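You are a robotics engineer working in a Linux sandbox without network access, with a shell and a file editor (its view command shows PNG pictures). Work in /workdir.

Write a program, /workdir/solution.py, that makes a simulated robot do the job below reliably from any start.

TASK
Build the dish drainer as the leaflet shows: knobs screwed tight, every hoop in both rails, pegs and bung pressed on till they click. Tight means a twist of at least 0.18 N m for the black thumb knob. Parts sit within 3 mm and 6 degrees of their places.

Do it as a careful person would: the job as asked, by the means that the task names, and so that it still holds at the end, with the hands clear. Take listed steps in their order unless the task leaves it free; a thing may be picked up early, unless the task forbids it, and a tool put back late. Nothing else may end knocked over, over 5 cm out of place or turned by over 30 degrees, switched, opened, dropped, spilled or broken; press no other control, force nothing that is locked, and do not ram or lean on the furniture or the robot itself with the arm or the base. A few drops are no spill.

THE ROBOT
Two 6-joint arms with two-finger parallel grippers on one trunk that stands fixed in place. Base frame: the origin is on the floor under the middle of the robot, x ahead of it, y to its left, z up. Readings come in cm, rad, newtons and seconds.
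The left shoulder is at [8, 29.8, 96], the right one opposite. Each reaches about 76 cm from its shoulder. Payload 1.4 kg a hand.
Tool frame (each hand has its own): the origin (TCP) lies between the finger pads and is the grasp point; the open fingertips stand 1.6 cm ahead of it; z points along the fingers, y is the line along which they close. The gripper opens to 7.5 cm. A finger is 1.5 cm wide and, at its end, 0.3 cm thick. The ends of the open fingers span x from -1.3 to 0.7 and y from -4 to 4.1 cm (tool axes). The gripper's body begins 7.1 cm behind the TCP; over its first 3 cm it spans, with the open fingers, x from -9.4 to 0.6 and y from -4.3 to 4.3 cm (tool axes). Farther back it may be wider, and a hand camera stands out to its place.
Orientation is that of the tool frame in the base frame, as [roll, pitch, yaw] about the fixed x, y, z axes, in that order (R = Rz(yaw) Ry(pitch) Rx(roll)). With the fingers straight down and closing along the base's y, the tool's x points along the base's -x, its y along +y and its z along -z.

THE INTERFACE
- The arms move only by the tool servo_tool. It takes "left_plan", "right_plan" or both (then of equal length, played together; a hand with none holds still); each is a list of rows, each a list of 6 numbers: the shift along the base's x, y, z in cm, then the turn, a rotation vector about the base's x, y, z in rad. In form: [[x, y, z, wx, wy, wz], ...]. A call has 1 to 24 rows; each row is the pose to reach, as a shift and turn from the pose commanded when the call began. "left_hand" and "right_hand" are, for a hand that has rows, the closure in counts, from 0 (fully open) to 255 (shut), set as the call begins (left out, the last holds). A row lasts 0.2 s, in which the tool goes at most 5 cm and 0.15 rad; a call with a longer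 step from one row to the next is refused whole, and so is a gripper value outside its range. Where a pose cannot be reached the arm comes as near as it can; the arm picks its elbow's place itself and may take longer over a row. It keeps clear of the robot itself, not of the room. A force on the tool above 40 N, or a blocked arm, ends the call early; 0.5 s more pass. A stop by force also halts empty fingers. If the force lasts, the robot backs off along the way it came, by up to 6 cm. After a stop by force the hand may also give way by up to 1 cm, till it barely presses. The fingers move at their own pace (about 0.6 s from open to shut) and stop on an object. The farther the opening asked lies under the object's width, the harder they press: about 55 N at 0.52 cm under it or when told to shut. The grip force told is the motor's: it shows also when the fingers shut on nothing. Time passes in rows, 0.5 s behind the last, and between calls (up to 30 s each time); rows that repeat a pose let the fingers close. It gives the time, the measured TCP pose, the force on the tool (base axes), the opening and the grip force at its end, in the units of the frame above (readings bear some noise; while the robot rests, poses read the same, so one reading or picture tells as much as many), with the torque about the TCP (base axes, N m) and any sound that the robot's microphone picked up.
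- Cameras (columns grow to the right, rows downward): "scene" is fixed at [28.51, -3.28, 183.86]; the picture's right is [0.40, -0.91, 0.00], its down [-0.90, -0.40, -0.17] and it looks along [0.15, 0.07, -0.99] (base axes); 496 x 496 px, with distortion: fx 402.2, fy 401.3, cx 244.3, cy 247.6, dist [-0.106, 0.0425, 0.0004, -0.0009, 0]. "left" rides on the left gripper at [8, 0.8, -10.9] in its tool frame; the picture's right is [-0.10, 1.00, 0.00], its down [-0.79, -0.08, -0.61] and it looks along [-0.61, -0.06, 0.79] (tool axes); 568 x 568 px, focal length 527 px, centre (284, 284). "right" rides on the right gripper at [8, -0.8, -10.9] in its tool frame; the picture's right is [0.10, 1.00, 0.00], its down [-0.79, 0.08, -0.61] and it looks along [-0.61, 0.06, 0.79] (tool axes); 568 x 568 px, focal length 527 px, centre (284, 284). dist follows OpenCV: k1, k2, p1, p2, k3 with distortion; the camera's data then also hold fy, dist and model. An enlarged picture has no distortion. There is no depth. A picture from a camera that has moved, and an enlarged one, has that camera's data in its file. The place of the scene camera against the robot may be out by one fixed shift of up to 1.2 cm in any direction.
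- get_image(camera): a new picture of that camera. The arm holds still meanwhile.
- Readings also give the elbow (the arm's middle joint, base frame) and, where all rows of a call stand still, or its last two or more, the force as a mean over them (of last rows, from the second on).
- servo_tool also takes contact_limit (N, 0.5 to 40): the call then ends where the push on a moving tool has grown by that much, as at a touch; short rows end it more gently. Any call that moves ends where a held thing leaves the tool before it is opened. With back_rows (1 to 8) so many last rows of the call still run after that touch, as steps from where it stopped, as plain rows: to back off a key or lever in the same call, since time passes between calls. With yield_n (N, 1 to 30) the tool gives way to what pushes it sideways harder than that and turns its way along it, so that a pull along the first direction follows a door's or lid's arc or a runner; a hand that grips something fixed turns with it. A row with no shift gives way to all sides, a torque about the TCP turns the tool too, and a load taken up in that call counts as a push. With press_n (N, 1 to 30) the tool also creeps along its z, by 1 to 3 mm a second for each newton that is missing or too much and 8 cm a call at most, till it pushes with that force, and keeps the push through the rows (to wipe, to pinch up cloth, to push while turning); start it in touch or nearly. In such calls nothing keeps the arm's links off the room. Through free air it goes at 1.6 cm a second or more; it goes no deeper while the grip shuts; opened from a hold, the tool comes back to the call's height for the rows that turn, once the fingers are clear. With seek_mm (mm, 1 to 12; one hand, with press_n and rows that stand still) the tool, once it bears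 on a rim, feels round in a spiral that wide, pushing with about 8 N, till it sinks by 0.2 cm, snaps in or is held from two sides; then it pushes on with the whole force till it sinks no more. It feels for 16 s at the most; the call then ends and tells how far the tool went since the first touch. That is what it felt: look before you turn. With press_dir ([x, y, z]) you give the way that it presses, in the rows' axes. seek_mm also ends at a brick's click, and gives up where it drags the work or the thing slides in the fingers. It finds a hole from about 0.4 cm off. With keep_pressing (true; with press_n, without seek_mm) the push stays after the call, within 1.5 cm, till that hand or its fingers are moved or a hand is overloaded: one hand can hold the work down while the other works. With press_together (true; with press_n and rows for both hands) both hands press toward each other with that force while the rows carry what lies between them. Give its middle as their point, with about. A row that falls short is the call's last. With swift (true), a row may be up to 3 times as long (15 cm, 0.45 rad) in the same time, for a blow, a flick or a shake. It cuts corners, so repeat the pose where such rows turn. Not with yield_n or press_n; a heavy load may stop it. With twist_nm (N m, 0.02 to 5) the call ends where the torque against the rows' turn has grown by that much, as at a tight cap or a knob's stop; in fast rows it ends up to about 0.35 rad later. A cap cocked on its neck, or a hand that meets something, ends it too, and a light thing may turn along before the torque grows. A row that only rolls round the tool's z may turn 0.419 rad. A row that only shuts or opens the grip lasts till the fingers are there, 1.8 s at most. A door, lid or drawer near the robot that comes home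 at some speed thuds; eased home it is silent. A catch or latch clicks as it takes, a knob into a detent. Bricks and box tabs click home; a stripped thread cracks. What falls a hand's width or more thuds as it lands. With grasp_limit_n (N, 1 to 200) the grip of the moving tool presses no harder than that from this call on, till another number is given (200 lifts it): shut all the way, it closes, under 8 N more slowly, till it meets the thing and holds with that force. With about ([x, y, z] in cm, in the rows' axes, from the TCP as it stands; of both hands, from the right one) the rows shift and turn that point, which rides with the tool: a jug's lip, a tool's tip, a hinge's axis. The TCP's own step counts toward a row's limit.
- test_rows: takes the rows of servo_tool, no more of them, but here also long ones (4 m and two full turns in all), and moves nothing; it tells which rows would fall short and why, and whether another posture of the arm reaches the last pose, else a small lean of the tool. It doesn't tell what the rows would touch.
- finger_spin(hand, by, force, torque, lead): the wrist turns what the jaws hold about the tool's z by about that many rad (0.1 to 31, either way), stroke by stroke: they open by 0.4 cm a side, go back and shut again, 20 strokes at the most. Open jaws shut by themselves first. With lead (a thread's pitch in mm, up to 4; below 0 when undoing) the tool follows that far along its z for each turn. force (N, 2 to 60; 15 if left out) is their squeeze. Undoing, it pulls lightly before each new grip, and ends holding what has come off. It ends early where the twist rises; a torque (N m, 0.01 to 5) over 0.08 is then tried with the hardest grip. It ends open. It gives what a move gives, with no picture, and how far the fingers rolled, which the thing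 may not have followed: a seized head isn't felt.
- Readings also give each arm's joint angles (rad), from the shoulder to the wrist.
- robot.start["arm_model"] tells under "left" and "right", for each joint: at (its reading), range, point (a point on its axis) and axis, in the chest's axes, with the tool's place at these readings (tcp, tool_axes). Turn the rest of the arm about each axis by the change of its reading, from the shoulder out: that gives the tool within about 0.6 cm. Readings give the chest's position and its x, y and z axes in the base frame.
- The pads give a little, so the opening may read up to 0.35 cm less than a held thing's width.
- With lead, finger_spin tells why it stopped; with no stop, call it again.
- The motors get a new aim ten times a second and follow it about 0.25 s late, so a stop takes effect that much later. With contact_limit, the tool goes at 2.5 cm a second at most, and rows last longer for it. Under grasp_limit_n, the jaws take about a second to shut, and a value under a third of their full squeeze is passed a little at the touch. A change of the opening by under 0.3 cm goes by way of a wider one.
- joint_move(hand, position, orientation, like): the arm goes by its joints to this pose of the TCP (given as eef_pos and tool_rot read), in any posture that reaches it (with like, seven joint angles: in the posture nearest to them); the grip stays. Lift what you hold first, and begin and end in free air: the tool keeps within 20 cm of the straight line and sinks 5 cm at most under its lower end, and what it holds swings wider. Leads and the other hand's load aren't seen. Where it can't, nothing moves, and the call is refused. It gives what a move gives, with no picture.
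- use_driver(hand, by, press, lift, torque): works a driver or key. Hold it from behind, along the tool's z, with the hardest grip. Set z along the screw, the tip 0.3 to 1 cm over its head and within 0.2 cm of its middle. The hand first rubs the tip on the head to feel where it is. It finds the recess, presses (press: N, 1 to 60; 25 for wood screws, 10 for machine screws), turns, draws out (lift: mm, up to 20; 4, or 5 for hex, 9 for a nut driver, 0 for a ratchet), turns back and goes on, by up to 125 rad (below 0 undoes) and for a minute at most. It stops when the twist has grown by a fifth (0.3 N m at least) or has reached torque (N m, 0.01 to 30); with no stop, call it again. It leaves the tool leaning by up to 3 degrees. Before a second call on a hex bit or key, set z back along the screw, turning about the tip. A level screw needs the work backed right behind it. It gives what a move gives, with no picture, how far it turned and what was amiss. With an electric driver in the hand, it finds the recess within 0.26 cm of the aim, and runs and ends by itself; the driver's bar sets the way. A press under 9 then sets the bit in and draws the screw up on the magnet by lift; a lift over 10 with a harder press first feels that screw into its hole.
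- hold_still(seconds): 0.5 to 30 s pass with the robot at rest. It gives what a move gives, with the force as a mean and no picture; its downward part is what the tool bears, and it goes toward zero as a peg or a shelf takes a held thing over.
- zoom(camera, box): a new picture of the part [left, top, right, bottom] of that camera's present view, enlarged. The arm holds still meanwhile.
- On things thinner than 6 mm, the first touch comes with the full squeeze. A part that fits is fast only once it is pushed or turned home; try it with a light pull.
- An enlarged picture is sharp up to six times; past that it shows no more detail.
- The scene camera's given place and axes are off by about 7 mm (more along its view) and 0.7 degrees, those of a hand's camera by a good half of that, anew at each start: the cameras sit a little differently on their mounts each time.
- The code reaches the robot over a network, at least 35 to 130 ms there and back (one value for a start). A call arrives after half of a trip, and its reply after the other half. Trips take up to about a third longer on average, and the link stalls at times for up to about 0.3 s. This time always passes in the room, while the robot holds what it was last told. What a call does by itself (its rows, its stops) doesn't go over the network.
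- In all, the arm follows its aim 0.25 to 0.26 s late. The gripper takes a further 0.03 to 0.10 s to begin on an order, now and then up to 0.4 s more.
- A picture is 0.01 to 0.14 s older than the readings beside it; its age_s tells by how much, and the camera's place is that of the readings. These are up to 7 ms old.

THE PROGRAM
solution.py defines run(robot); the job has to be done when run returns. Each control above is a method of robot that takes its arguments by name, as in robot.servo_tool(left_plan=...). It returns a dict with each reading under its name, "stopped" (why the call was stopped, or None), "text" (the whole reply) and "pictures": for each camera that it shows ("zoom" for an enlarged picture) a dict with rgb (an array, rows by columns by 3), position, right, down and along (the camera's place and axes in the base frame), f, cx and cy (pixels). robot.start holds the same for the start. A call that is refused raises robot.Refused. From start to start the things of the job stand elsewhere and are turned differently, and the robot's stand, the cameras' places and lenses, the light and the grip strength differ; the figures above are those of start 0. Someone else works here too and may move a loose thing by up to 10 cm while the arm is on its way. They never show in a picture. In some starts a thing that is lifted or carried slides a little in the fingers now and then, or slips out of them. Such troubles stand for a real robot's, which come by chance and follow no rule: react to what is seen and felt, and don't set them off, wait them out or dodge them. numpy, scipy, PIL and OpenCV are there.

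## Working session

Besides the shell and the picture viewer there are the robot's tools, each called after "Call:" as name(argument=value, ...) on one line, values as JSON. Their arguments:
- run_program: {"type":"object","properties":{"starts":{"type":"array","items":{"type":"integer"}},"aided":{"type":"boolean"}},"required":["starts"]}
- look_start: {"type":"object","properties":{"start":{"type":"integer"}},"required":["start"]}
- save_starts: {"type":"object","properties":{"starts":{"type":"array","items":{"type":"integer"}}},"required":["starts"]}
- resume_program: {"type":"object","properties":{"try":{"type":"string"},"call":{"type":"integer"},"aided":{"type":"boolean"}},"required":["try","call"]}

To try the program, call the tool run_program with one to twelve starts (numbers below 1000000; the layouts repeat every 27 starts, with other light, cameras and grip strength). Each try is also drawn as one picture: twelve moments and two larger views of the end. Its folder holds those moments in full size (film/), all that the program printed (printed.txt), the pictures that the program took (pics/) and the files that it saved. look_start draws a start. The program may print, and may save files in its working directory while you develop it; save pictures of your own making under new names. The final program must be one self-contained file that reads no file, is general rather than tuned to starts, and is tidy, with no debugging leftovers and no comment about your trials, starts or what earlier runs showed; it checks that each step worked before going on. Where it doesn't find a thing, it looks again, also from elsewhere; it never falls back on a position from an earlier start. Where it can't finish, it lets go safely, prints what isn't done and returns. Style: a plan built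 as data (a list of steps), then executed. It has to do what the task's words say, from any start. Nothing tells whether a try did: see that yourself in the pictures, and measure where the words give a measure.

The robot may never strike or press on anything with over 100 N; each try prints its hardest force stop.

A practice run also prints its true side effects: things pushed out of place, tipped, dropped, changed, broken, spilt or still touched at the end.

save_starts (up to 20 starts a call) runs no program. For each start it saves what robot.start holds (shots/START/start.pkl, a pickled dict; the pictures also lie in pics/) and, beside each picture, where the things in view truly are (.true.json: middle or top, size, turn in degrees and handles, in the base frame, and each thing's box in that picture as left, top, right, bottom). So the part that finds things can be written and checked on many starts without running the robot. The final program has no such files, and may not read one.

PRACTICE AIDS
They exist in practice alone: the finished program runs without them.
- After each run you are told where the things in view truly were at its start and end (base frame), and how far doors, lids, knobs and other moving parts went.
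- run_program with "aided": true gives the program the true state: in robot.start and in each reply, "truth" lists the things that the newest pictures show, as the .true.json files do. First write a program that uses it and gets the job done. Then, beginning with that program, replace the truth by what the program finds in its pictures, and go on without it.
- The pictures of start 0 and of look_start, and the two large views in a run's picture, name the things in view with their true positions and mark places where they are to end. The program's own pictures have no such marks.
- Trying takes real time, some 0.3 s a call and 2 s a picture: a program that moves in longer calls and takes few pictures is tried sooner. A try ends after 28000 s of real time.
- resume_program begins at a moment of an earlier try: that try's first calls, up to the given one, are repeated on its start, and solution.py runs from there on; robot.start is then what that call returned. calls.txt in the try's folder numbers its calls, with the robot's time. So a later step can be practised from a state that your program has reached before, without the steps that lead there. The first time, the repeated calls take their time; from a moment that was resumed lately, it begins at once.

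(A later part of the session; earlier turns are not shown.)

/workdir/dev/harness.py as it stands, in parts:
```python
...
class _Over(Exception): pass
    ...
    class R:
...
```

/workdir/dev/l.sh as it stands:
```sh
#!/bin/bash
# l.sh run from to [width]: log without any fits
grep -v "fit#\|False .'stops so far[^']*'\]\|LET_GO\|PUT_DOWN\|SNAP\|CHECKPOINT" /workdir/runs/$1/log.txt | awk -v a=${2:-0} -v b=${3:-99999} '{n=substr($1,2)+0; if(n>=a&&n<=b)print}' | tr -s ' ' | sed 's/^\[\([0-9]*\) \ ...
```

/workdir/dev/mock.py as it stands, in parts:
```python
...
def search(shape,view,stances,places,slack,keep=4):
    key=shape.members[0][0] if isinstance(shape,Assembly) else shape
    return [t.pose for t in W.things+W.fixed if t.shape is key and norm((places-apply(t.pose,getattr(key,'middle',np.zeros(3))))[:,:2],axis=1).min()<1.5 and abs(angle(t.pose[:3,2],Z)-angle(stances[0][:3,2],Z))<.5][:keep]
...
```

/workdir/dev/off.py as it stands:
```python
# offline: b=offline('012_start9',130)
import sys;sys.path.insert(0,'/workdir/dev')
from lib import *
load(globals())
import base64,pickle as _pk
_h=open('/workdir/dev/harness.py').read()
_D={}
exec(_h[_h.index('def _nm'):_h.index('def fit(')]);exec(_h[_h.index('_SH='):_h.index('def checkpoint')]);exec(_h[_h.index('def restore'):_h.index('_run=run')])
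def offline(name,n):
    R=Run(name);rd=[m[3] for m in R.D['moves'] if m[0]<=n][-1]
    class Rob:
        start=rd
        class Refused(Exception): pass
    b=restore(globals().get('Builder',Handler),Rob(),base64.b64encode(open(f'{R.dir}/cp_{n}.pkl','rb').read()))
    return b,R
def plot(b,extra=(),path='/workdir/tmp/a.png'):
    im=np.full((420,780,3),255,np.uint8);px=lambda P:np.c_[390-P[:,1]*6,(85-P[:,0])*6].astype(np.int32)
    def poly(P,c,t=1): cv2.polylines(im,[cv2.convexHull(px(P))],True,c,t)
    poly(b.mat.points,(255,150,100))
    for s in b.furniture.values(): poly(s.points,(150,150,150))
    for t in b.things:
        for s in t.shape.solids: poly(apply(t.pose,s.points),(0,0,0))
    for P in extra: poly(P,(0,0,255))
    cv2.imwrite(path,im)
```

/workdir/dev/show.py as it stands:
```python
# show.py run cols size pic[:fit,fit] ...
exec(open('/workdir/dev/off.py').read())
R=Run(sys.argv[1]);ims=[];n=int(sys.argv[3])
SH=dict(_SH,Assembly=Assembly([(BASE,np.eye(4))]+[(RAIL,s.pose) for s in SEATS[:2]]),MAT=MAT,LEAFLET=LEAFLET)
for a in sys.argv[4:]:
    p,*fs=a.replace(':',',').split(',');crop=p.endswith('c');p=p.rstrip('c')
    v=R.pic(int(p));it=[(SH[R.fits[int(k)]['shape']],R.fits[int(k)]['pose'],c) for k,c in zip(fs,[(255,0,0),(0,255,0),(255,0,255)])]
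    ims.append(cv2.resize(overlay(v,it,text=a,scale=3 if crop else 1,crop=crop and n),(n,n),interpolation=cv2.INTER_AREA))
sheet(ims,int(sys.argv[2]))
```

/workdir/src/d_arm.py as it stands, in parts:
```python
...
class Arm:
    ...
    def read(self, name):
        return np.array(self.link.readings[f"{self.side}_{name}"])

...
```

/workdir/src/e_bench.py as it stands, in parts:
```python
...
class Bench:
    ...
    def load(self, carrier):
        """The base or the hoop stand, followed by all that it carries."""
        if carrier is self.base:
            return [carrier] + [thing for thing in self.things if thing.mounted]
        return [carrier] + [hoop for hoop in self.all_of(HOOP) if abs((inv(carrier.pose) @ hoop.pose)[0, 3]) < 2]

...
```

```bash
cd /workdir && sh dev/l.sh 035_start138 1001 1050 200; cat dev/harness.py
```

```text
1001 p241 INSPECT hoop@[40.9 24.16 74.69] T0 v265
1001 p241 -> [0.01 0. -0.01 -1.6 0.39 -0.16]
1001 p241 ===== mount hoop 6
1001 p241 EXAMINE hoop@[63.53 43.2 74.6] T0
1004 p242 GRASP hoop@[63.88 42.85 74.84] T4 move(left c=3.6 g=0.25 z0=[0.43 0.15 -0.89] to [40.92 27.38 74.82] x1=[-0.99 -0.05 -0.12])
1015 p245 sight [-0.28 0.68 4.81 -0.28 0.56 4.97] hold [0.16 0.19 0.11 -1.19 0.32 0.01] F [3.4 0.7 -2.] 0.07 
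1017 p246 sight [-0.11 0.13 3.14 -0.11 0.08 3.19] hold [0.19 0.22 0.1 -1.39 0.51 0.03] F [-7.2 -1.2 -1.1] 0.05 
1019 p246 ready [-0.07 0.11 2.37 -0.07 0.1 2.4]
1021 p246 enter True [-0.2 0.1 0.45 -0.2 0.1 0.53] hold [0.19 0.22 0.1 -1.39 0.51 0.03] F [1. -0.1 2.2] 0.05 
1023 p247 sight [-0.25 0.02 0.17 -0.25 0.02 0.29] hold [0.2 0.27 0.08 -1.67 0.66 0.04] F [-0.8 0. 5.7] 0.02 
1025 p248 sight [-0.25 0. 0.17 -0.25 -0.01 0.31] hold [0.22 0.36 0.04 -2.22 0.79 0.04] F [-1.4 0.5 4.8] -0.02 
1027 p249 sight [-0.08 -0.08 0.09 -0.08 -0.14 0.22] hold [0.2 0.58 -0.06 -3.58 0.92 0.05] F [-2.5 0.9 10.] -0.01 
1028 p249 REPLY servo_tool False ['the left tool went since the first touch: [0.0, -0.3, -0.13]']
1029 p250 sight [-0.36 -0.69 -0.14 -0.34 -0.66 0.45] hold [0.41 0.87 -0.34 -5.52 3.8 0.13] F [2.6 1.1 11.1] -0.16 
1029 p250 RECOVER
1035 p250 STOW left
1040 p251 CHECK_PLACE BASE@[40.9 14.43 73.82] T0
1044 p252 EXAMINE hoop@[65.8 43.27 76.1] T4

# ================= DEV HARNESS
import pickle as _pk, sys as _sys, time as _time, traceback as _tb
np.set_printoptions(suppress=True,precision=2,linewidth=200)
_D=dict(views=[],fits=[],calls=0,pics=0,log=open('log.txt','w'),moves=[],t=0)
def say(*a): print(f"[{_D['calls']} p{_D['pics']-1} {_D['t']:.0f}s]",*a,file=_D['log'],flush=True)
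def _six(v): return np.asarray(v)*[1,1,1,57.3,57.3,57.3]
_call=Link.call
class _Over(Exception): pass
_T0=_time.time()
def _c(self,name,**k):
    if _time.time()-_T0>globals().get('LIMIT',5000): raise _Over()
    try: r=_call(self,name,**k)
    except Trouble as e: say('REFUSED',e);raise
    if name=='joint_move' and (r['time_s']-_D['t']>1.6 or norm(np.subtract(k['position'],r[k['hand']+'_eef_pos']))>.25): say('JM',r['time_s']-_D['t'],np.subtract(r[k['hand']+'_eef_pos'],k['position']))
    _D['calls']+=1;_D['t']=r.get('time_s',_D['t'])
    for p in r.get('pictures',{}).values(): p['n']=_D['pics'];p['cam']=k.get('camera');_D['pics']+=1
    if r.get('truth') and r.get('pictures'): _D.setdefault('truth',[]).append((_D['calls'],_D['pics']-1,r['truth']))
    L=[l for l in r['text'].split('\n') if l and not l.startswith(('left_','right_','chest','time_s','stops so far')) and 'allow a turn' not in l]
    if r['stopped'] or L and name not in('get_image','zoom'): say('REPLY',name,bool(r['stopped']),L)
    if 'left_eef_pos' in r: _D['moves'].append((_D['calls'],name,{a:b for a,b in k.items() if 'plan' not in a},{a:b for a,b in r.items() if a not in('pictures','text','truth')}))
    return r
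Link.call=_c
_vinit=View.__init__
def _v(self,picture,camera,hidden_by=(),balance=1.):
    _vinit(self,picture,camera,hidden_by,balance);self.id=len(_D['views'])
    if 'n' not in picture: return
    _D['views'].append(dict({a:b for a,b in picture.items() if a!='rgb'},camera=camera,balance=balance,hidden=[(s.points if len(s.points)<60 else s.points[::3],T,m) for s,T,m in hidden_by]))
View.__init__=_v
_fit=fit
def _nm(shape): return getattr(shape,'name',None) or next((k for k,v in globals().items() if v is shape),type(shape).__name__)
def fit(shape,guess,views,spread,bodies=(),frame=None):
    f=_fit(shape,guess,views,spread,bodies,frame)
    _D['fits'].append(dict(shape=_nm(shape),guess=guess,views=[v.id for v in views],spread=spread,frame=frame,pose=f.pose,support=f.support,count=f.count,call=_D['calls'],by=_sys._getframe(1).f_code.co_name,info=f.information))
    say(f"  fit#{len(_D['fits'])-1} {_D['fits'][-1]['by']} {_nm(shape)} s={f.support:.2f} n={f.count} at {f.pose[:3,3]} d={_six(change(guess,f.pose))}")
    return f
def _dump(): _pk.dump({k:_D[k] for k in _D if k!='log'},open('log.pkl','wb'))
def _fmt(a):
    if isinstance(a,Thing): return f"{_nm(a.shape)}@{a.pose[:3,3]} T{angle(a.pose[:3,2],Z)/DEG:.0f}"
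    if isinstance(a,Arm): return a.side
    if isinstance(a,View): return f"v{a.id}"
    if isinstance(a,np.ndarray): return str(a[:3,3]) if a.shape==(4,4) else str(a) if a.size<7 else ''
    if isinstance(a,Move): return f"move({a.arm.side} c={a.cost:.1f} g={a.grip.cost:.2f} z0={(a.start@a.grip.tool)[:3,2]} to {a.end[:3,3]} x1={(a.end@a.grip.tool)[:3,0]})"
    if isinstance(a,(str,int,float)): return f"{a:.2f}" if isinstance(a,float) else str(a)
    return getattr(a,'name','')
def _wrap(cls,n):
    f=getattr(cls,n)
    def g(self,*a,**k):
        say(n.upper(),*map(_fmt,a))
        try: r=f(self,*a,**k)
        except Trouble as e:
            if not hasattr(e,'said'): e.said=1;say('TROUBLE in',n,e)
            raise
        if isinstance(r,np.ndarray): say('  ->',_six(r))
        elif isinstance(r,(float,bool,np.bool_)) and not(n=='examine' and r): say('  ->',_fmt(r) or r)
        return r
    setattr(cls,n,g)
for _n in 'survey examine grasp put_down let_go set_aside pull_base check_place recover inspect tighten stow regrip snap'.split(): _wrap(Builder,_n)
def _around(n):
    f=getattr(Builder,n)
    def g(self,arm,seat,*a,**k):
        if n=='enter': say('   ready',self.standoff(arm,seat).ravel())
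        r=f(self,arm,seat,*a,**k)
        say('  ',n,r if n=='enter' else '',self.standoff(arm,seat).ravel(),'hold',_six(change(inv(arm.grip.tool),arm.hold)),'F',arm.read('contact_force'),arm.read('torque')[2],self.link.heard);return r
    setattr(Builder,n,g)
for _n in('sight','enter'): _around(_n)
_aud=Builder.audit
def _au(self,view,*but):
    was={t:t.sure for t in self.things};r=_aud(self,view,*but)
    for t in was:
        if was[t]!=t.sure: say('AUDIT','sure' if t.sure else 'GONE',_fmt(t))
    return r
Builder.audit=_au
_att=Builder.attempt
def _a(self,step):
    say('=====',step.name);r=_att(self,step)
    if self.all_of(STAND) and not globals().get('MOCK'): checkpoint(self,step.name);_dump()
    elif not r and self.all_of(STAND): checkpoint(self);__import__('os').rename(f"cp_{_D['calls']}.pkl",'end.pkl')
    return r
Builder.attempt=_a
_play=Arm.play
def _p(self,*a,**k):
    r=_play(self,*a,**k)
    if _sys._getframe(1).f_code.co_name in('tighten','screw'): say('   turn',k,r,'M',self.read('torque'),'F',self.read('contact_force'),'lag',_six(change(self.order,self.reading))[5].round(1),'j6',self.read('joint angles')[6])
    return r
Arm.play=_p
_SH={_nm(s):s for s in [BASE,HOOP,*STOCK]}
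def checkpoint(b,name=''):
    s={k:v for k,v in b.__dict__.items() if k not in('refuted','at_work','link','arms','things','base','stand','furniture','mat','whole_scene')}
    w=b.whole_scene;th=lambda t:dict(t.__dict__,shape=_nm(t.shape))
    st={k:v for k,v in b.link.robot.start.items() if k!='pictures'};st['pictures']={c:dict(p,rgb=p['rgb'].shape) for c,p in b.link.robot.start['pictures'].items()}
    _pk.dump(dict(s=s,start=st,arms=[{k:v for k,v in a.__dict__.items() if k in('order','given_mount','errors','balance','waiting_yaw')} for a in b.arms],things=[th(t) for t in b.things],furn={k:v.points for k,v in b.furniture.items()},mat=b.mat.points,whole=(w.f,w.centre,w.raw.shape,w.camera),calls=_D['calls']),open(f"cp_{_D['calls']}.pkl",'wb'));say('CHECKPOINT',_D['calls'],name)
def restore(cls,robot,data):
    import base64;c=_pk.loads(base64.b64decode(data));now=robot.start;st=c['start']
    for p in st['pictures'].values(): p['rgb']=np.zeros(p['rgb'],np.uint8)
    class R:
        start=st
        def __getattr__(s,n): return getattr(robot,n)
    b=cls(R());b.link.readings=now;b.__dict__.update(c['s']);b.things=[];_D['calls']=c['calls']
    if 'left_eef_pos' not in now: b.link.call('hold_still',seconds=.5)
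    for a,d in zip(b.arms,c['arms']): a.__dict__.update(d)
    for d in c['things']: t=Thing(None,None);t.sure=True;t.__dict__.update(d,shape=_SH[d['shape']]);b.things.append(t)
    b.mat_yaw=b.mat_yaw or 0.;b.base=b.things[0];b.stand=b.all_of(STAND)[0];b.furniture={k:Solid(v) for k,v in c['furn'].items()};b.mat=Solid(c['mat']);f,ce,sh,cam=c['whole']
    b.whole_scene=View(dict(rgb=np.zeros(sh,np.uint8),f=f,cx=ce[0]+.5,cy=ce[1]+.5),cam)
    return b
_run=run
def run(robot):
    global _T0;t=_T0=_time.time()
    try: _run(robot)
    except Exception: _tb.print_exc(file=_sys.stdout)
    finally: print('calls',_D['calls'],'pics',_D['pics'],'sim',_D['t'],'real',round(_time.time()-t),'cpu',round(_time.process_time()));_dump()
```

```bash
cd /workdir && python dev/show.py 035_start135 3 560 222 227 228 229 230 231 && cp tmp/a.png tmp/b.png; grep -n "fit#" runs/035_start135/log.txt | awk '{n=substr($1,index($1,"[")+1)+0; if(n>=926&&n<=940)print}' | cut -c1-180
```

```text
2754:[926 p226 1843s]   fit#2356 check_hold hoop s=0.68 n=171 at [40.39 25.31 78.55] d=[-0.01 -0.21  0.03 -1.18  0.2  -0.42]
2755:[926 p226 1843s]   fit#2357 check_hold hoop s=0.78 n=170 at [40.44 25.25 78.81] d=[ 0.04 -0.28  0.29 -2.15 -0.59 -0.32]
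2756:[926 p226 1843s]   fit#2358 check_hold hoop s=0.78 n=171 at [40.43 25.25 78.84] d=[ 0.03 -0.27  0.32 -2.2  -0.62 -0.34]
2757:[926 p226 1843s]   fit#2359 track_base Assembly s=0.72 n=138 at [40.17 11.97 72.73] d=[-0.06 -0.23 -0.19  0.01 -0.11 -0.18]
2759:[928 p227 1846s]   fit#2360 check_hold hoop s=0.76 n=171 at [40.51 24.82 76.54] d=[ 0.03 -0.01  0.   -0.07 -0.14  0.02]
2760:[928 p227 1846s]   fit#2361 check_hold hoop s=0.77 n=171 at [40.55 24.8  76.53] d=[ 0.07 -0.03 -0.01 -0.12 -0.31  0.06]
2761:[928 p227 1846s]   fit#2362 check_hold hoop s=0.77 n=171 at [40.55 24.81 76.53] d=[ 0.07 -0.03 -0.01 -0.09 -0.34  0.03]
2762:[928 p227 1846s]   fit#2363 track_base Assembly s=0.77 n=120 at [40.25 11.97 72.67] d=[ 0.08  0.   -0.06 -0.11 -0.05  0.1 ]
2766:[934 p228 1854s]   fit#2364 check_hold hoop s=0.71 n=158 at [40.51 24.97 73.53] d=[0.07 0.33 0.03 1.67 0.04 0.36]
2767:[934 p228 1854s]   fit#2365 check_hold hoop s=0.72 n=157 at [40.56 24.99 73.49] d=[ 0.11  0.34 -0.01  1.91  0.01  0.42]
2768:[934 p228 1854s]   fit#2366 check_hold hoop s=0.73 n=156 at [40.52 25.02 73.48] d=[ 0.07  0.38 -0.02  2.11  0.16  0.31]
2769:[934 p228 1854s]   fit#2367 track_base Assembly s=0.75 n=121 at [40.31 12.11 72.57] d=[ 0.06  0.13 -0.07  0.02 -0.05  0.04]
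2771:[936 p229 1856s]   fit#2368 check_hold hoop s=0.72 n=158 at [40.54 24.94 73.58] d=[-0.    0.05  0.    0.29  0.06  0.05]
2772:[936 p229 1856s]   fit#2369 check_hold hoop s=0.74 n=159 at [40.48 24.98 73.55] d=[-0.07  0.09 -0.02  0.58  0.46 -0.04]
2773:[936 p229 1856s]   fit#2370 check_hold hoop s=0.74 n=158 at [40.48 24.98 73.56] d=[-0.07  0.09 -0.02  0.58  0.43 -0.06]
2774:[936 p229 1856s]   fit#2371 track_base Assembly s=0.78 n=102 at [40.36 12.05 72.57] d=[ 0.06 -0.06  0.    0.06 -0.18 -0.06]
2776:[938 p230 1857s]   fit#2372 check_hold hoop s=0.72 n=156 at [40.5  25.03 73.47] d=[0.02 0.13 0.01 0.66 0.02 0.14]
2777:[938 p230 1857s]   fit#2373 check_hold hoop s=0.72 n=158 at [40.53 25.05 73.42] d=[ 0.05  0.14 -0.03  0.87 -0.06  0.18]
2778:[938 p230 1857s]   fit#2374 check_hold hoop s=0.72 n=156 at [40.5  25.08 73.42] d=[ 0.03  0.17 -0.04  1.1   0.02  0.07]
2779:[938 p230 1857s]   fit#2375 track_base Assembly s=0.78 n=113 at [40.35 12.16 72.47] d=[-0.02  0.12 -0.12  0.1  -0.09  0.02]
2782:[940 p231 1874s]   fit#2376 check_hold hoop s=0.61 n=163 at [40.7  24.77 73.37] d=[0.07 0.41 0.06 2.17 0.23 0.45]
2783:[940 p231 1874s]   fit#2377 check_hold hoop s=0.66 n=163 at [40.59 24.89 73.35] d=[-0.05  0.53  0.05  2.92  1.    0.32]
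2784:[940 p231 1874s]   fit#2378 check_hold hoop s=0.69 n=160 at [40.39 25.08 73.28] d=[-0.25  0.72 -0.03  4.19  2.05 -0.01]
2785:[940 p231 1874s]   fit#2379 track_base Assembly s=0.75 n=107 at [40.26 12.17 72.39] d=[-0.09  0.01 -0.1   0.16 -0.11 -0.17]
```

View /workdir/tmp/b.png

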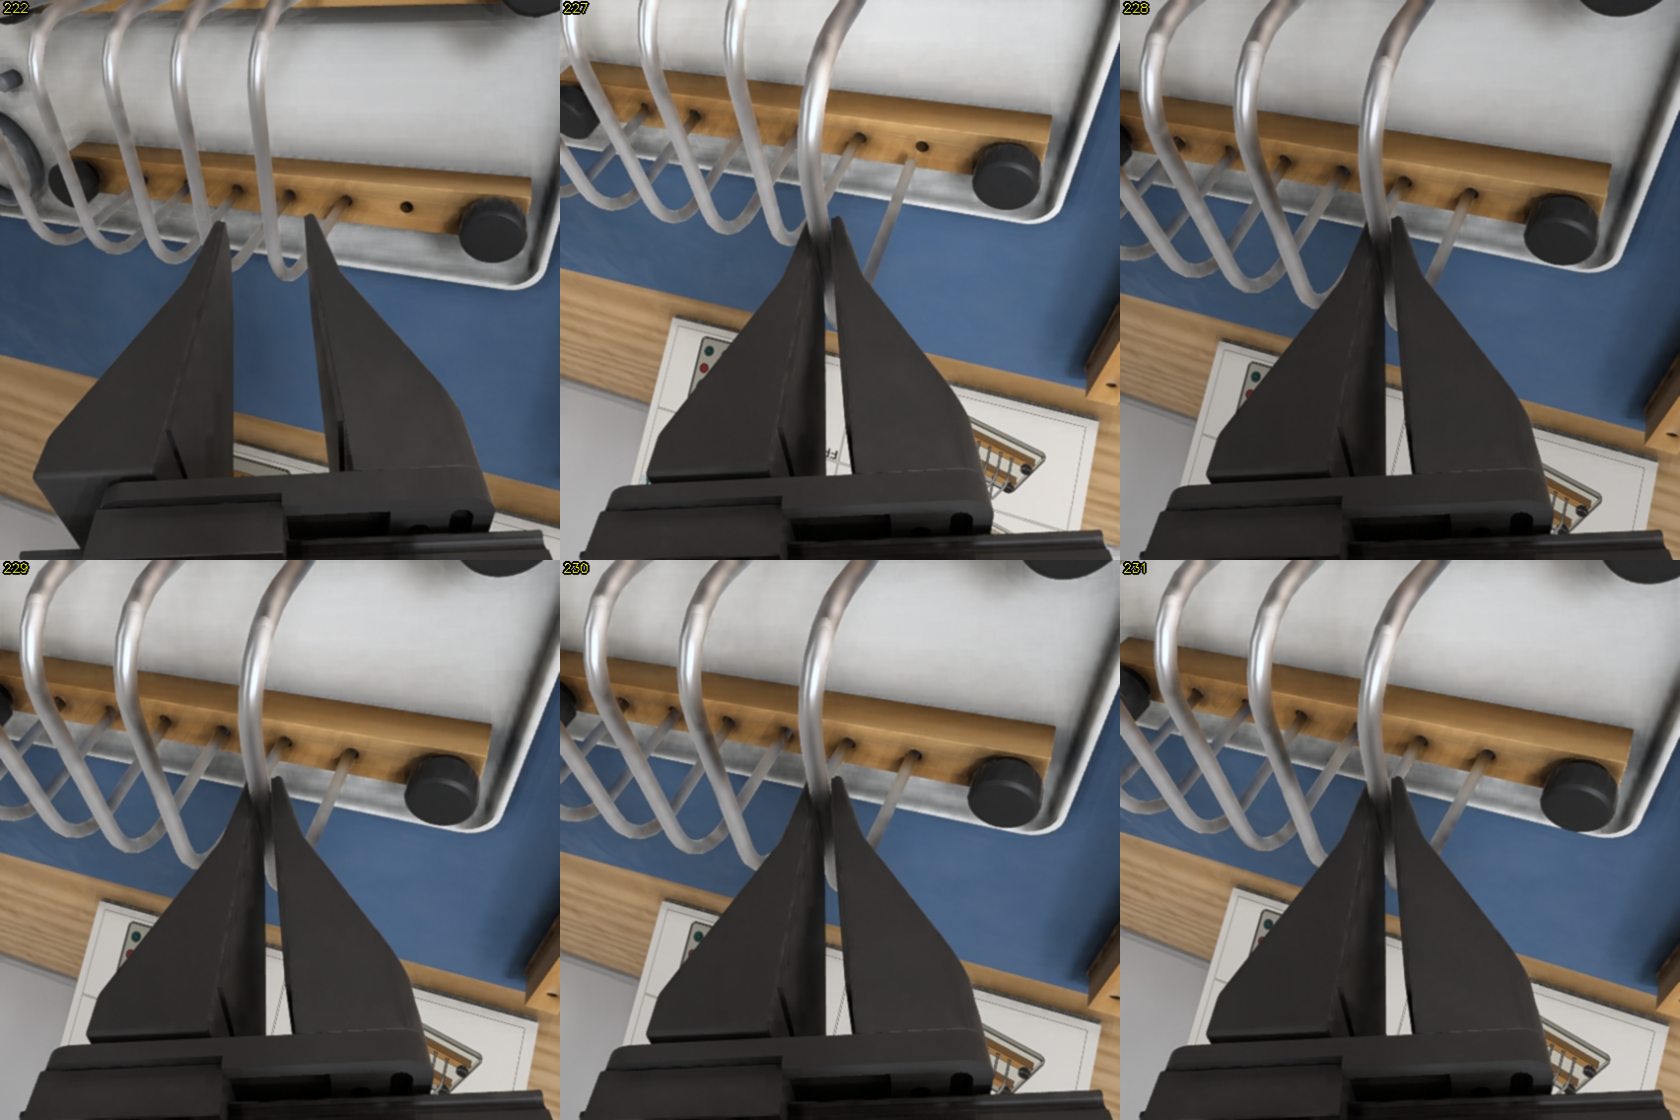

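```bash
cd /workdir && cat > tmp/lean.py <<'E'
import pickle,numpy as np,sys,glob,re
rows=[]
for d in sorted(glob.glob(f'runs/{sys.argv[1]}*')):
    D=pickle.load(open(d+'/log.pkl','rb'))
    T={c:t for c,p,t in D.get('truth',[])}
    L=open(d+'/log.txt').read().split('\n');k=None;out=[]
    for i,l in enumerate(L):
        m=re.search(r'===== mount hoop (\d)',l)
        if m: k=int(m[1])-1;out.append('|')
        if 'INSPECT hoop' in l:
            r=next(x for x in L[i+1:] if '->' in x or 'TROUBLE' in x)
            if '->' not in r: continue
            c=int(r[1:].split()[0]);v=[float(x) for x in r.split('->')[1].strip(' []').split()]
            t=T.get(c)
            if not t: continue
            b=[x for x in t if x['name']=='drainer base']
            if not b: continue
            b=b[0];a=np.radians(b['yaw']+90);R=np.array([[np.cos(a),np.sin(a)],[-np.sin(a),np.cos(a)]])
            for x in t:
                if x['name']=='wire hoop' and abs(x['centre'][2]-80.4)<.3:
                    q=R@(np.array(x['centre'][:2])-b['centre'][:2])
                    if round((q[1]+2)/3)==k and abs(q[0])<1:
                        out.append(f"{-v[3]:.1f}/{x['tilt']:.0f}/{q[1]+2-3*k:.2f}")
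    print(d[-3:],' '.join(out))
E
python tmp/lean.py 035; python tmp/lean.py 034; python - <<'E'
import pickle
D=pickle.load(open('/workdir/runs/035_start145/log.pkl','rb'))
for x in D['truth'][-1][2][:16]: print({k:v for k,v in x.items() if k!='box'})
E
```

```text
135 | 0.2/1/-0.00 | 0.5/1/0.10 | 1.1/2/0.20 | 2.5/3/0.30 -1.5/1/0.00 | -3.2/3/-0.10 1.8/3/0.30 -3.4/3/-0.20 |
136 
137 | 1.1/1/0.16 | -3.3/3/-0.21 1.2/2/0.20 | -1.2/1/-0.07 | 0.9/1/0.17 | -0.2/0/0.08 | -1.4/1/0.01
138 | 0.2/0/0.10 | 0.2/0/0.10 | -0.1/0/-0.00 | 1.2/2/0.20 | 2.5/3/0.30 -1.8/1/-0.10 1.6/3/0.20 |
140 | 1.1/1/0.19 | 1.0/1/0.10 | 0.3/1/0.11 | -0.2/0/0.12 | 1.4/2/0.22 | 0.7/1/0.14
142 | 0.4/1/0.00 | -1.1/1/-0.10 | 0.5/1/0.10 | 0.3/1/0.00 | 0.4/1/0.00 | 0.3/1/0.10
143 | -0.9/1/-0.10 | -0.1/0/0.10 | 0.3/1/0.10 | 0.6/1/0.11 | 0.1/1/0.11 | -1.6/1/-0.09
144 | -1.6/1/-0.14 | 1.1/1/0.10 | -0.2/0/0.03 | -0.2/1/0.06 | 0.6/1/0.08 | -0.1/0/0.11
145 | 0.5/1/0.10 | -0.1/0/0.00 | 2.2/3/0.20 -1.7/1/-0.09 2.4/3/0.30 | 1.6/2/0.21 -2.2/2/-0.09 -4.0/4/-0.29 | 1.6/2/0.22 -2.6/2/-0.18 0.8/2/0.11 | 3.0/4/0.32 -2.6/2/-0.18 0.3/1/0.12
146 | 0.9/1/0.10 | 1.1/1/0.10 | -2.5/2/-0.10 2.3/3/0.20 -2.8/3/-0.20 | 0.9/2/0.12 | -0.5/0/0.02 | 3.2/4/0.33 -1.9/2/-0.17 2.9/4/0.33
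148 | -1.9/2/-0.10 1.8/2/0.10 -0.9/1/-0.10 | -0.1/0/0.00 | 0.4/1/0.11 | 0.2/1/0.12 | 0.8/2/0.12 | 0.8/1/0.13
151 
111 | -1.0/1/-0.10 | 0.1/0/0.00 | 2.9/3/0.20 1.7/3/0.20 0.5/2/0.10 | 0.1/1/0.00 | 2.7/4/0.20 1.2/3/0.20 | 2.3/3/0.20 -1.1/0/0.10
112 | 1.4/2/0.09 | 0.6/1/0.10 | -3.0/3/-0.20 -0.4/1/0.10 | 0.6/1/0.12 | -0.8/0/-0.08 | -1.0/1/-0.07
114 | 0.5/1/0.09 | 0.1/0/0.10 | 0.7/1/0.13 | 1.1/2/0.13 | 2.6/3/0.26 0.2/2/0.16 | 0.2/0/0.09
117 | 0.6/1/0.09 | 0.6/1/0.10 | 0.2/1/0.01 | -0.0/1/0.12 | 1.6/2/0.23 -4.2/2/-0.18 -4.9/4/-0.27 | 3.3/4/0.24 1.8/4/0.24 -2.2/1/-0.06
120 | 0.1/0/-0.01 | 0.6/1/0.10 | 0.5/1/0.03 | 0.2/1/0.03 | 0.8/2/0.15 | 0.6/1/0.08
122 | 0.9/1/0.10 | 0.8/1/0.10 | 0.7/1/0.10 | -2.7/2/-0.19 -4.5/4/-0.29 -4.1/4/-0.29 | 0.5/1/0.12 | -0.2/0/0.01
123 | -0.9/1/-0.00 | -0.5/0/0.00 | 0.3/1/0.10 | 2.2/3/0.21 0.5/2/0.21 | 1.4/2/0.21 | 0.5/1/0.12
124 | 0.5/1/0.10 | -1.9/2/-0.10 0.6/2/0.20 | 0.3/1/0.10 | -4.2/4/-0.30 -4.6/3/-0.20 -4.6/3/-0.20 | 0.7/1/0.10 | 1.2/2/0.10
t56 
t86 | 0.7/1/0.09 | 0.3/1/0.10 | 0.3/1/0.11 | 0.1/1/0.02 | 2.2/3/0.22 0.1/2/0.12 | -3.2/3/-0.27 -4.3/4/-0.27 -0.2/1/0.13
t88 | 0.7/1/0.10 | 0.0/0/-0.00 | 3.0/4/0.30 1.6/3/0.20 | 0.5/1/0.10 | 0.2/1/0.10 | 0.1/0/0.00
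t89 | 0.8/1/0.10 | 2.0/2/0.20 -3.1/2/-0.20 -0.2/1/0.10 | 0.5/1/0.10 | -0.1/0/0.00 | 1.1/2/0.10 | 1.8/3/0.20 -4.6/3/-0.20 -5.0/4/-0.30
{'name': 'drainer base', 'centre': [41.4, 11.6, 76.5], 'size': [39.6, 19.6, 3.7], 'yaw': -93.0, 'tilt': 0, 'foot_top_z': [74.7, 78.4]}
{'name': 'beech rail', 'centre': [46.7, 16.9, 76.3], 'size': [25.6, 2.4, 2.0], 'yaw': -93.0, 'tilt': 0, 'foot_top_z': [75.3, 77.3]}
{'name': 'beech rail', 'centre': [36.7, 17.4, 76.3], 'size': [25.6, 2.4, 2.0], 'yaw': -93.0, 'tilt': 0, 'foot_top_z': [75.3, 77.3]}
{'name': 'wire hoop', 'centre': [41.3, 9.7, 80.4], 'size': [10.6, 0.5, 10.3], 'yaw': 177.0, 'tilt': 1, 'foot_top_z': [75.3, 85.6]}
{'name': 'wire hoop', 'centre': [41.5, 12.7, 80.4], 'size': [10.6, 0.5, 10.3], 'yaw': 177.0, 'tilt': 1, 'foot_top_z': [75.3, 85.6]}
{'name': 'wire hoop', 'centre': [41.6, 15.9, 80.4], 'size': [10.6, 0.5, 10.3], 'yaw': 177.0, 'tilt': 4, 'foot_top_z': [75.3, 85.6]}
{'name': 'wire hoop', 'centre': [41.8, 18.3, 80.4], 'size': [10.6, 0.5, 10.3], 'yaw': 177.0, 'tilt': 4, 'foot_top_z': [75.3, 85.6]}
{'name': 'wire hoop', 'centre': [41.9, 21.8, 80.4], 'size': [10.6, 0.5, 10.3], 'yaw': 177.0, 'tilt': 2, 'foot_top_z': [75.3, 85.6]}
{'name': 'wire hoop', 'centre': [42.1, 24.7, 80.4], 'size': [10.6, 0.5, 10.3], 'yaw': 177.0, 'tilt': 1, 'foot_top_z': [75.3, 85.6]}
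{'name': 'cutlery cup', 'centre': [45.7, -3.3, 79.3], 'size': [5.8, 5.8, 8.0], 'yaw': -30.0, 'tilt': 0, 'foot_top_z': [75.3, 83.3]}
{'name': 'cutlery divider', 'centre': [45.7, -3.4, 80.6], 'size': [5.0, 5.0, 9.8], 'yaw': -3.0, 'tilt': 0, 'foot_top_z': [75.7, 85.5]}
{'name': 'black thumb knob', 'centre': [47.4, 28.3, 78.2], 'size': [2.7, 2.7, 1.8], 'yaw': -81.0, 'tilt': 0, 'foot_top_z': [77.3, 79.1]}
{'name': 'black thumb knob', 'centre': [36.1, 5.9, 78.2], 'size': [2.7, 2.7, 1.8], 'yaw': 48.0, 'tilt': 0, 'foot_top_z': [77.3, 79.1]}
{'name': 'black thumb knob', 'centre': [37.4, 28.9, 78.2], 'size': [2.7, 2.7, 1.8], 'yaw': 178.0, 'tilt': 0, 'foot_top_z': [77.3, 79.1]}
{'name': 'black thumb knob', 'centre': [46.1, 5.3, 78.2], 'size': [2.7, 2.7, 1.8], 'yaw': -109.0, 'tilt': 0, 'foot_top_z': [77.3, 79.1]}
{'name': 'glass peg', 'centre': [40.8, 0.8, 80.0], 'size': [3.0, 2.9, 9.4], 'yaw': 120.0, 'tilt': 0, 'foot_top_z': [75.3, 84.7]}
```

```bash
cd /workdir && for r in 136 151 137 144; do echo == $r; grep -n "PULL_BASE\|CHECK_PLACE BASE" runs/035_start$r/log.txt | head -5| cut -c1-150; done; cat tmp/k2.py; cat dev/base.py
```

```text
== 136
1378:[237 p71 578s] PULL_BASE left  [-18.   2.   0.]
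1380:[253 p72 617s] CHECK_PLACE BASE@[41.07 13.15 76.02] T0
2222:[730 p171 1422s] CHECK_PLACE BASE@[41.32 13.19 76.32] T1
2321:[762 p179 1488s] CHECK_PLACE BASE@[41.32 13.36 76.02] T0
2498:[784 p186 1536s] CHECK_PLACE BASE@[41.26 13.5  76.02] T0
== 151
1563:[315 p102 738s] PULL_BASE right  [-12.  -4.   0.]
1573:[329 p103 770s] CHECK_PLACE BASE@[42.14 -3.78 74.25] T0
3052:[755 p193 1635s] CHECK_PLACE BASE@[43.07 -3.3  74.28] T0
3109:[774 p198 1674s] CHECK_PLACE BASE@[43.11 -3.33 74.25] T0
3166:[792 p203 1711s] CHECK_PLACE BASE@[43.14 -3.39 74.26] T0
== 137
1342:[231 p72 548s] CHECK_PLACE BASE@[62.15  2.19 74.82] T0
1460:[251 p78 596s] PULL_BASE right  [-18. -10.   0.]
1462:[264 p79 624s] CHECK_PLACE BASE@[44.83 -7.04 74.82] T0
1950:[576 p139 1093s] CHECK_PLACE BASE@[46.28 -8.06 74.98] T0
3680:[1246 p284 2318s] CHECK_PLACE BASE@[46.72 -7.48 74.82] T0
== 144
1529:[160 p54 402s] CHECK_PLACE BASE@[51.88  4.   74.21] T0
1656:[236 p72 576s] PULL_BASE left  [-14.  -2.   0.]
1666:[253 p73 614s] CHECK_PLACE BASE@[39.48  2.21 74.21] T0
2122:[475 p119 1069s] CHECK_PLACE BASE@[40.68  1.67 74.39] T0
import sys;sys.path.insert(0,'/workdir/dev')
from off import *
import re
for d in sorted(glob.glob('runs/035_*')):
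    name=d.split('/')[-1];log=open(d+'/log.txt').read()
    b,R=offline(name,int(re.search(r'CHECKPOINT (\d+) mount rail 2',log)[1]));out=[]
    for arm in b.arms:
        foot=arm.frames(arm.aim)[0,:3,3]
        for h in (.4,4.2):
            rs=np.arange(40,52,.1);ok=[arm.room(pose(np.r_[foot[:2],b.base.pose[2,3]+RAIL_TOP+h]+r*X)@TURNING_GRIP.tool)>.06 for r in rs]
            out.append(rs[ok].max())
    st=apply(b.base.pose,[(*s,0) for s in STUDS[::2]])
    print(name[4:],np.round(out,1),'studs',[round(float(min(norm((s-a.frames(a.aim)[0,:3,3])[:2]) for a in b.arms)),1) for s in st],'base',b.base.pose[:2,3].round(1),'front',b.mat.points[:,0].min().round(1),re.findall(r'PULL_BASE \w+ +\[(.*?)\]',log))
print(R.D['moves'][5][3].keys());print(b.link.robot.start['arm_model']['left']['range'],b.link.robot.start['arm_model']['left']['at'],b.arms[0].chain.lengths)
# base.py run [name]: true pose of a thing whenever it changes
import pickle,numpy as np,sys
D=pickle.load(open(f'/workdir/runs/{sys.argv[1]}/log.pkl','rb'));last=None
for c,p,t in D['truth']:
    b=[x for x in t if x['name']=='drainer base']
    if b:
        v=np.r_[b[0]['centre'][:2],b[0]['yaw']]
        if last is None or (abs(v-last)>[.5,.5,1.5]).any(): print(c,v.tolist(),end='; ');last=v
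print()
```

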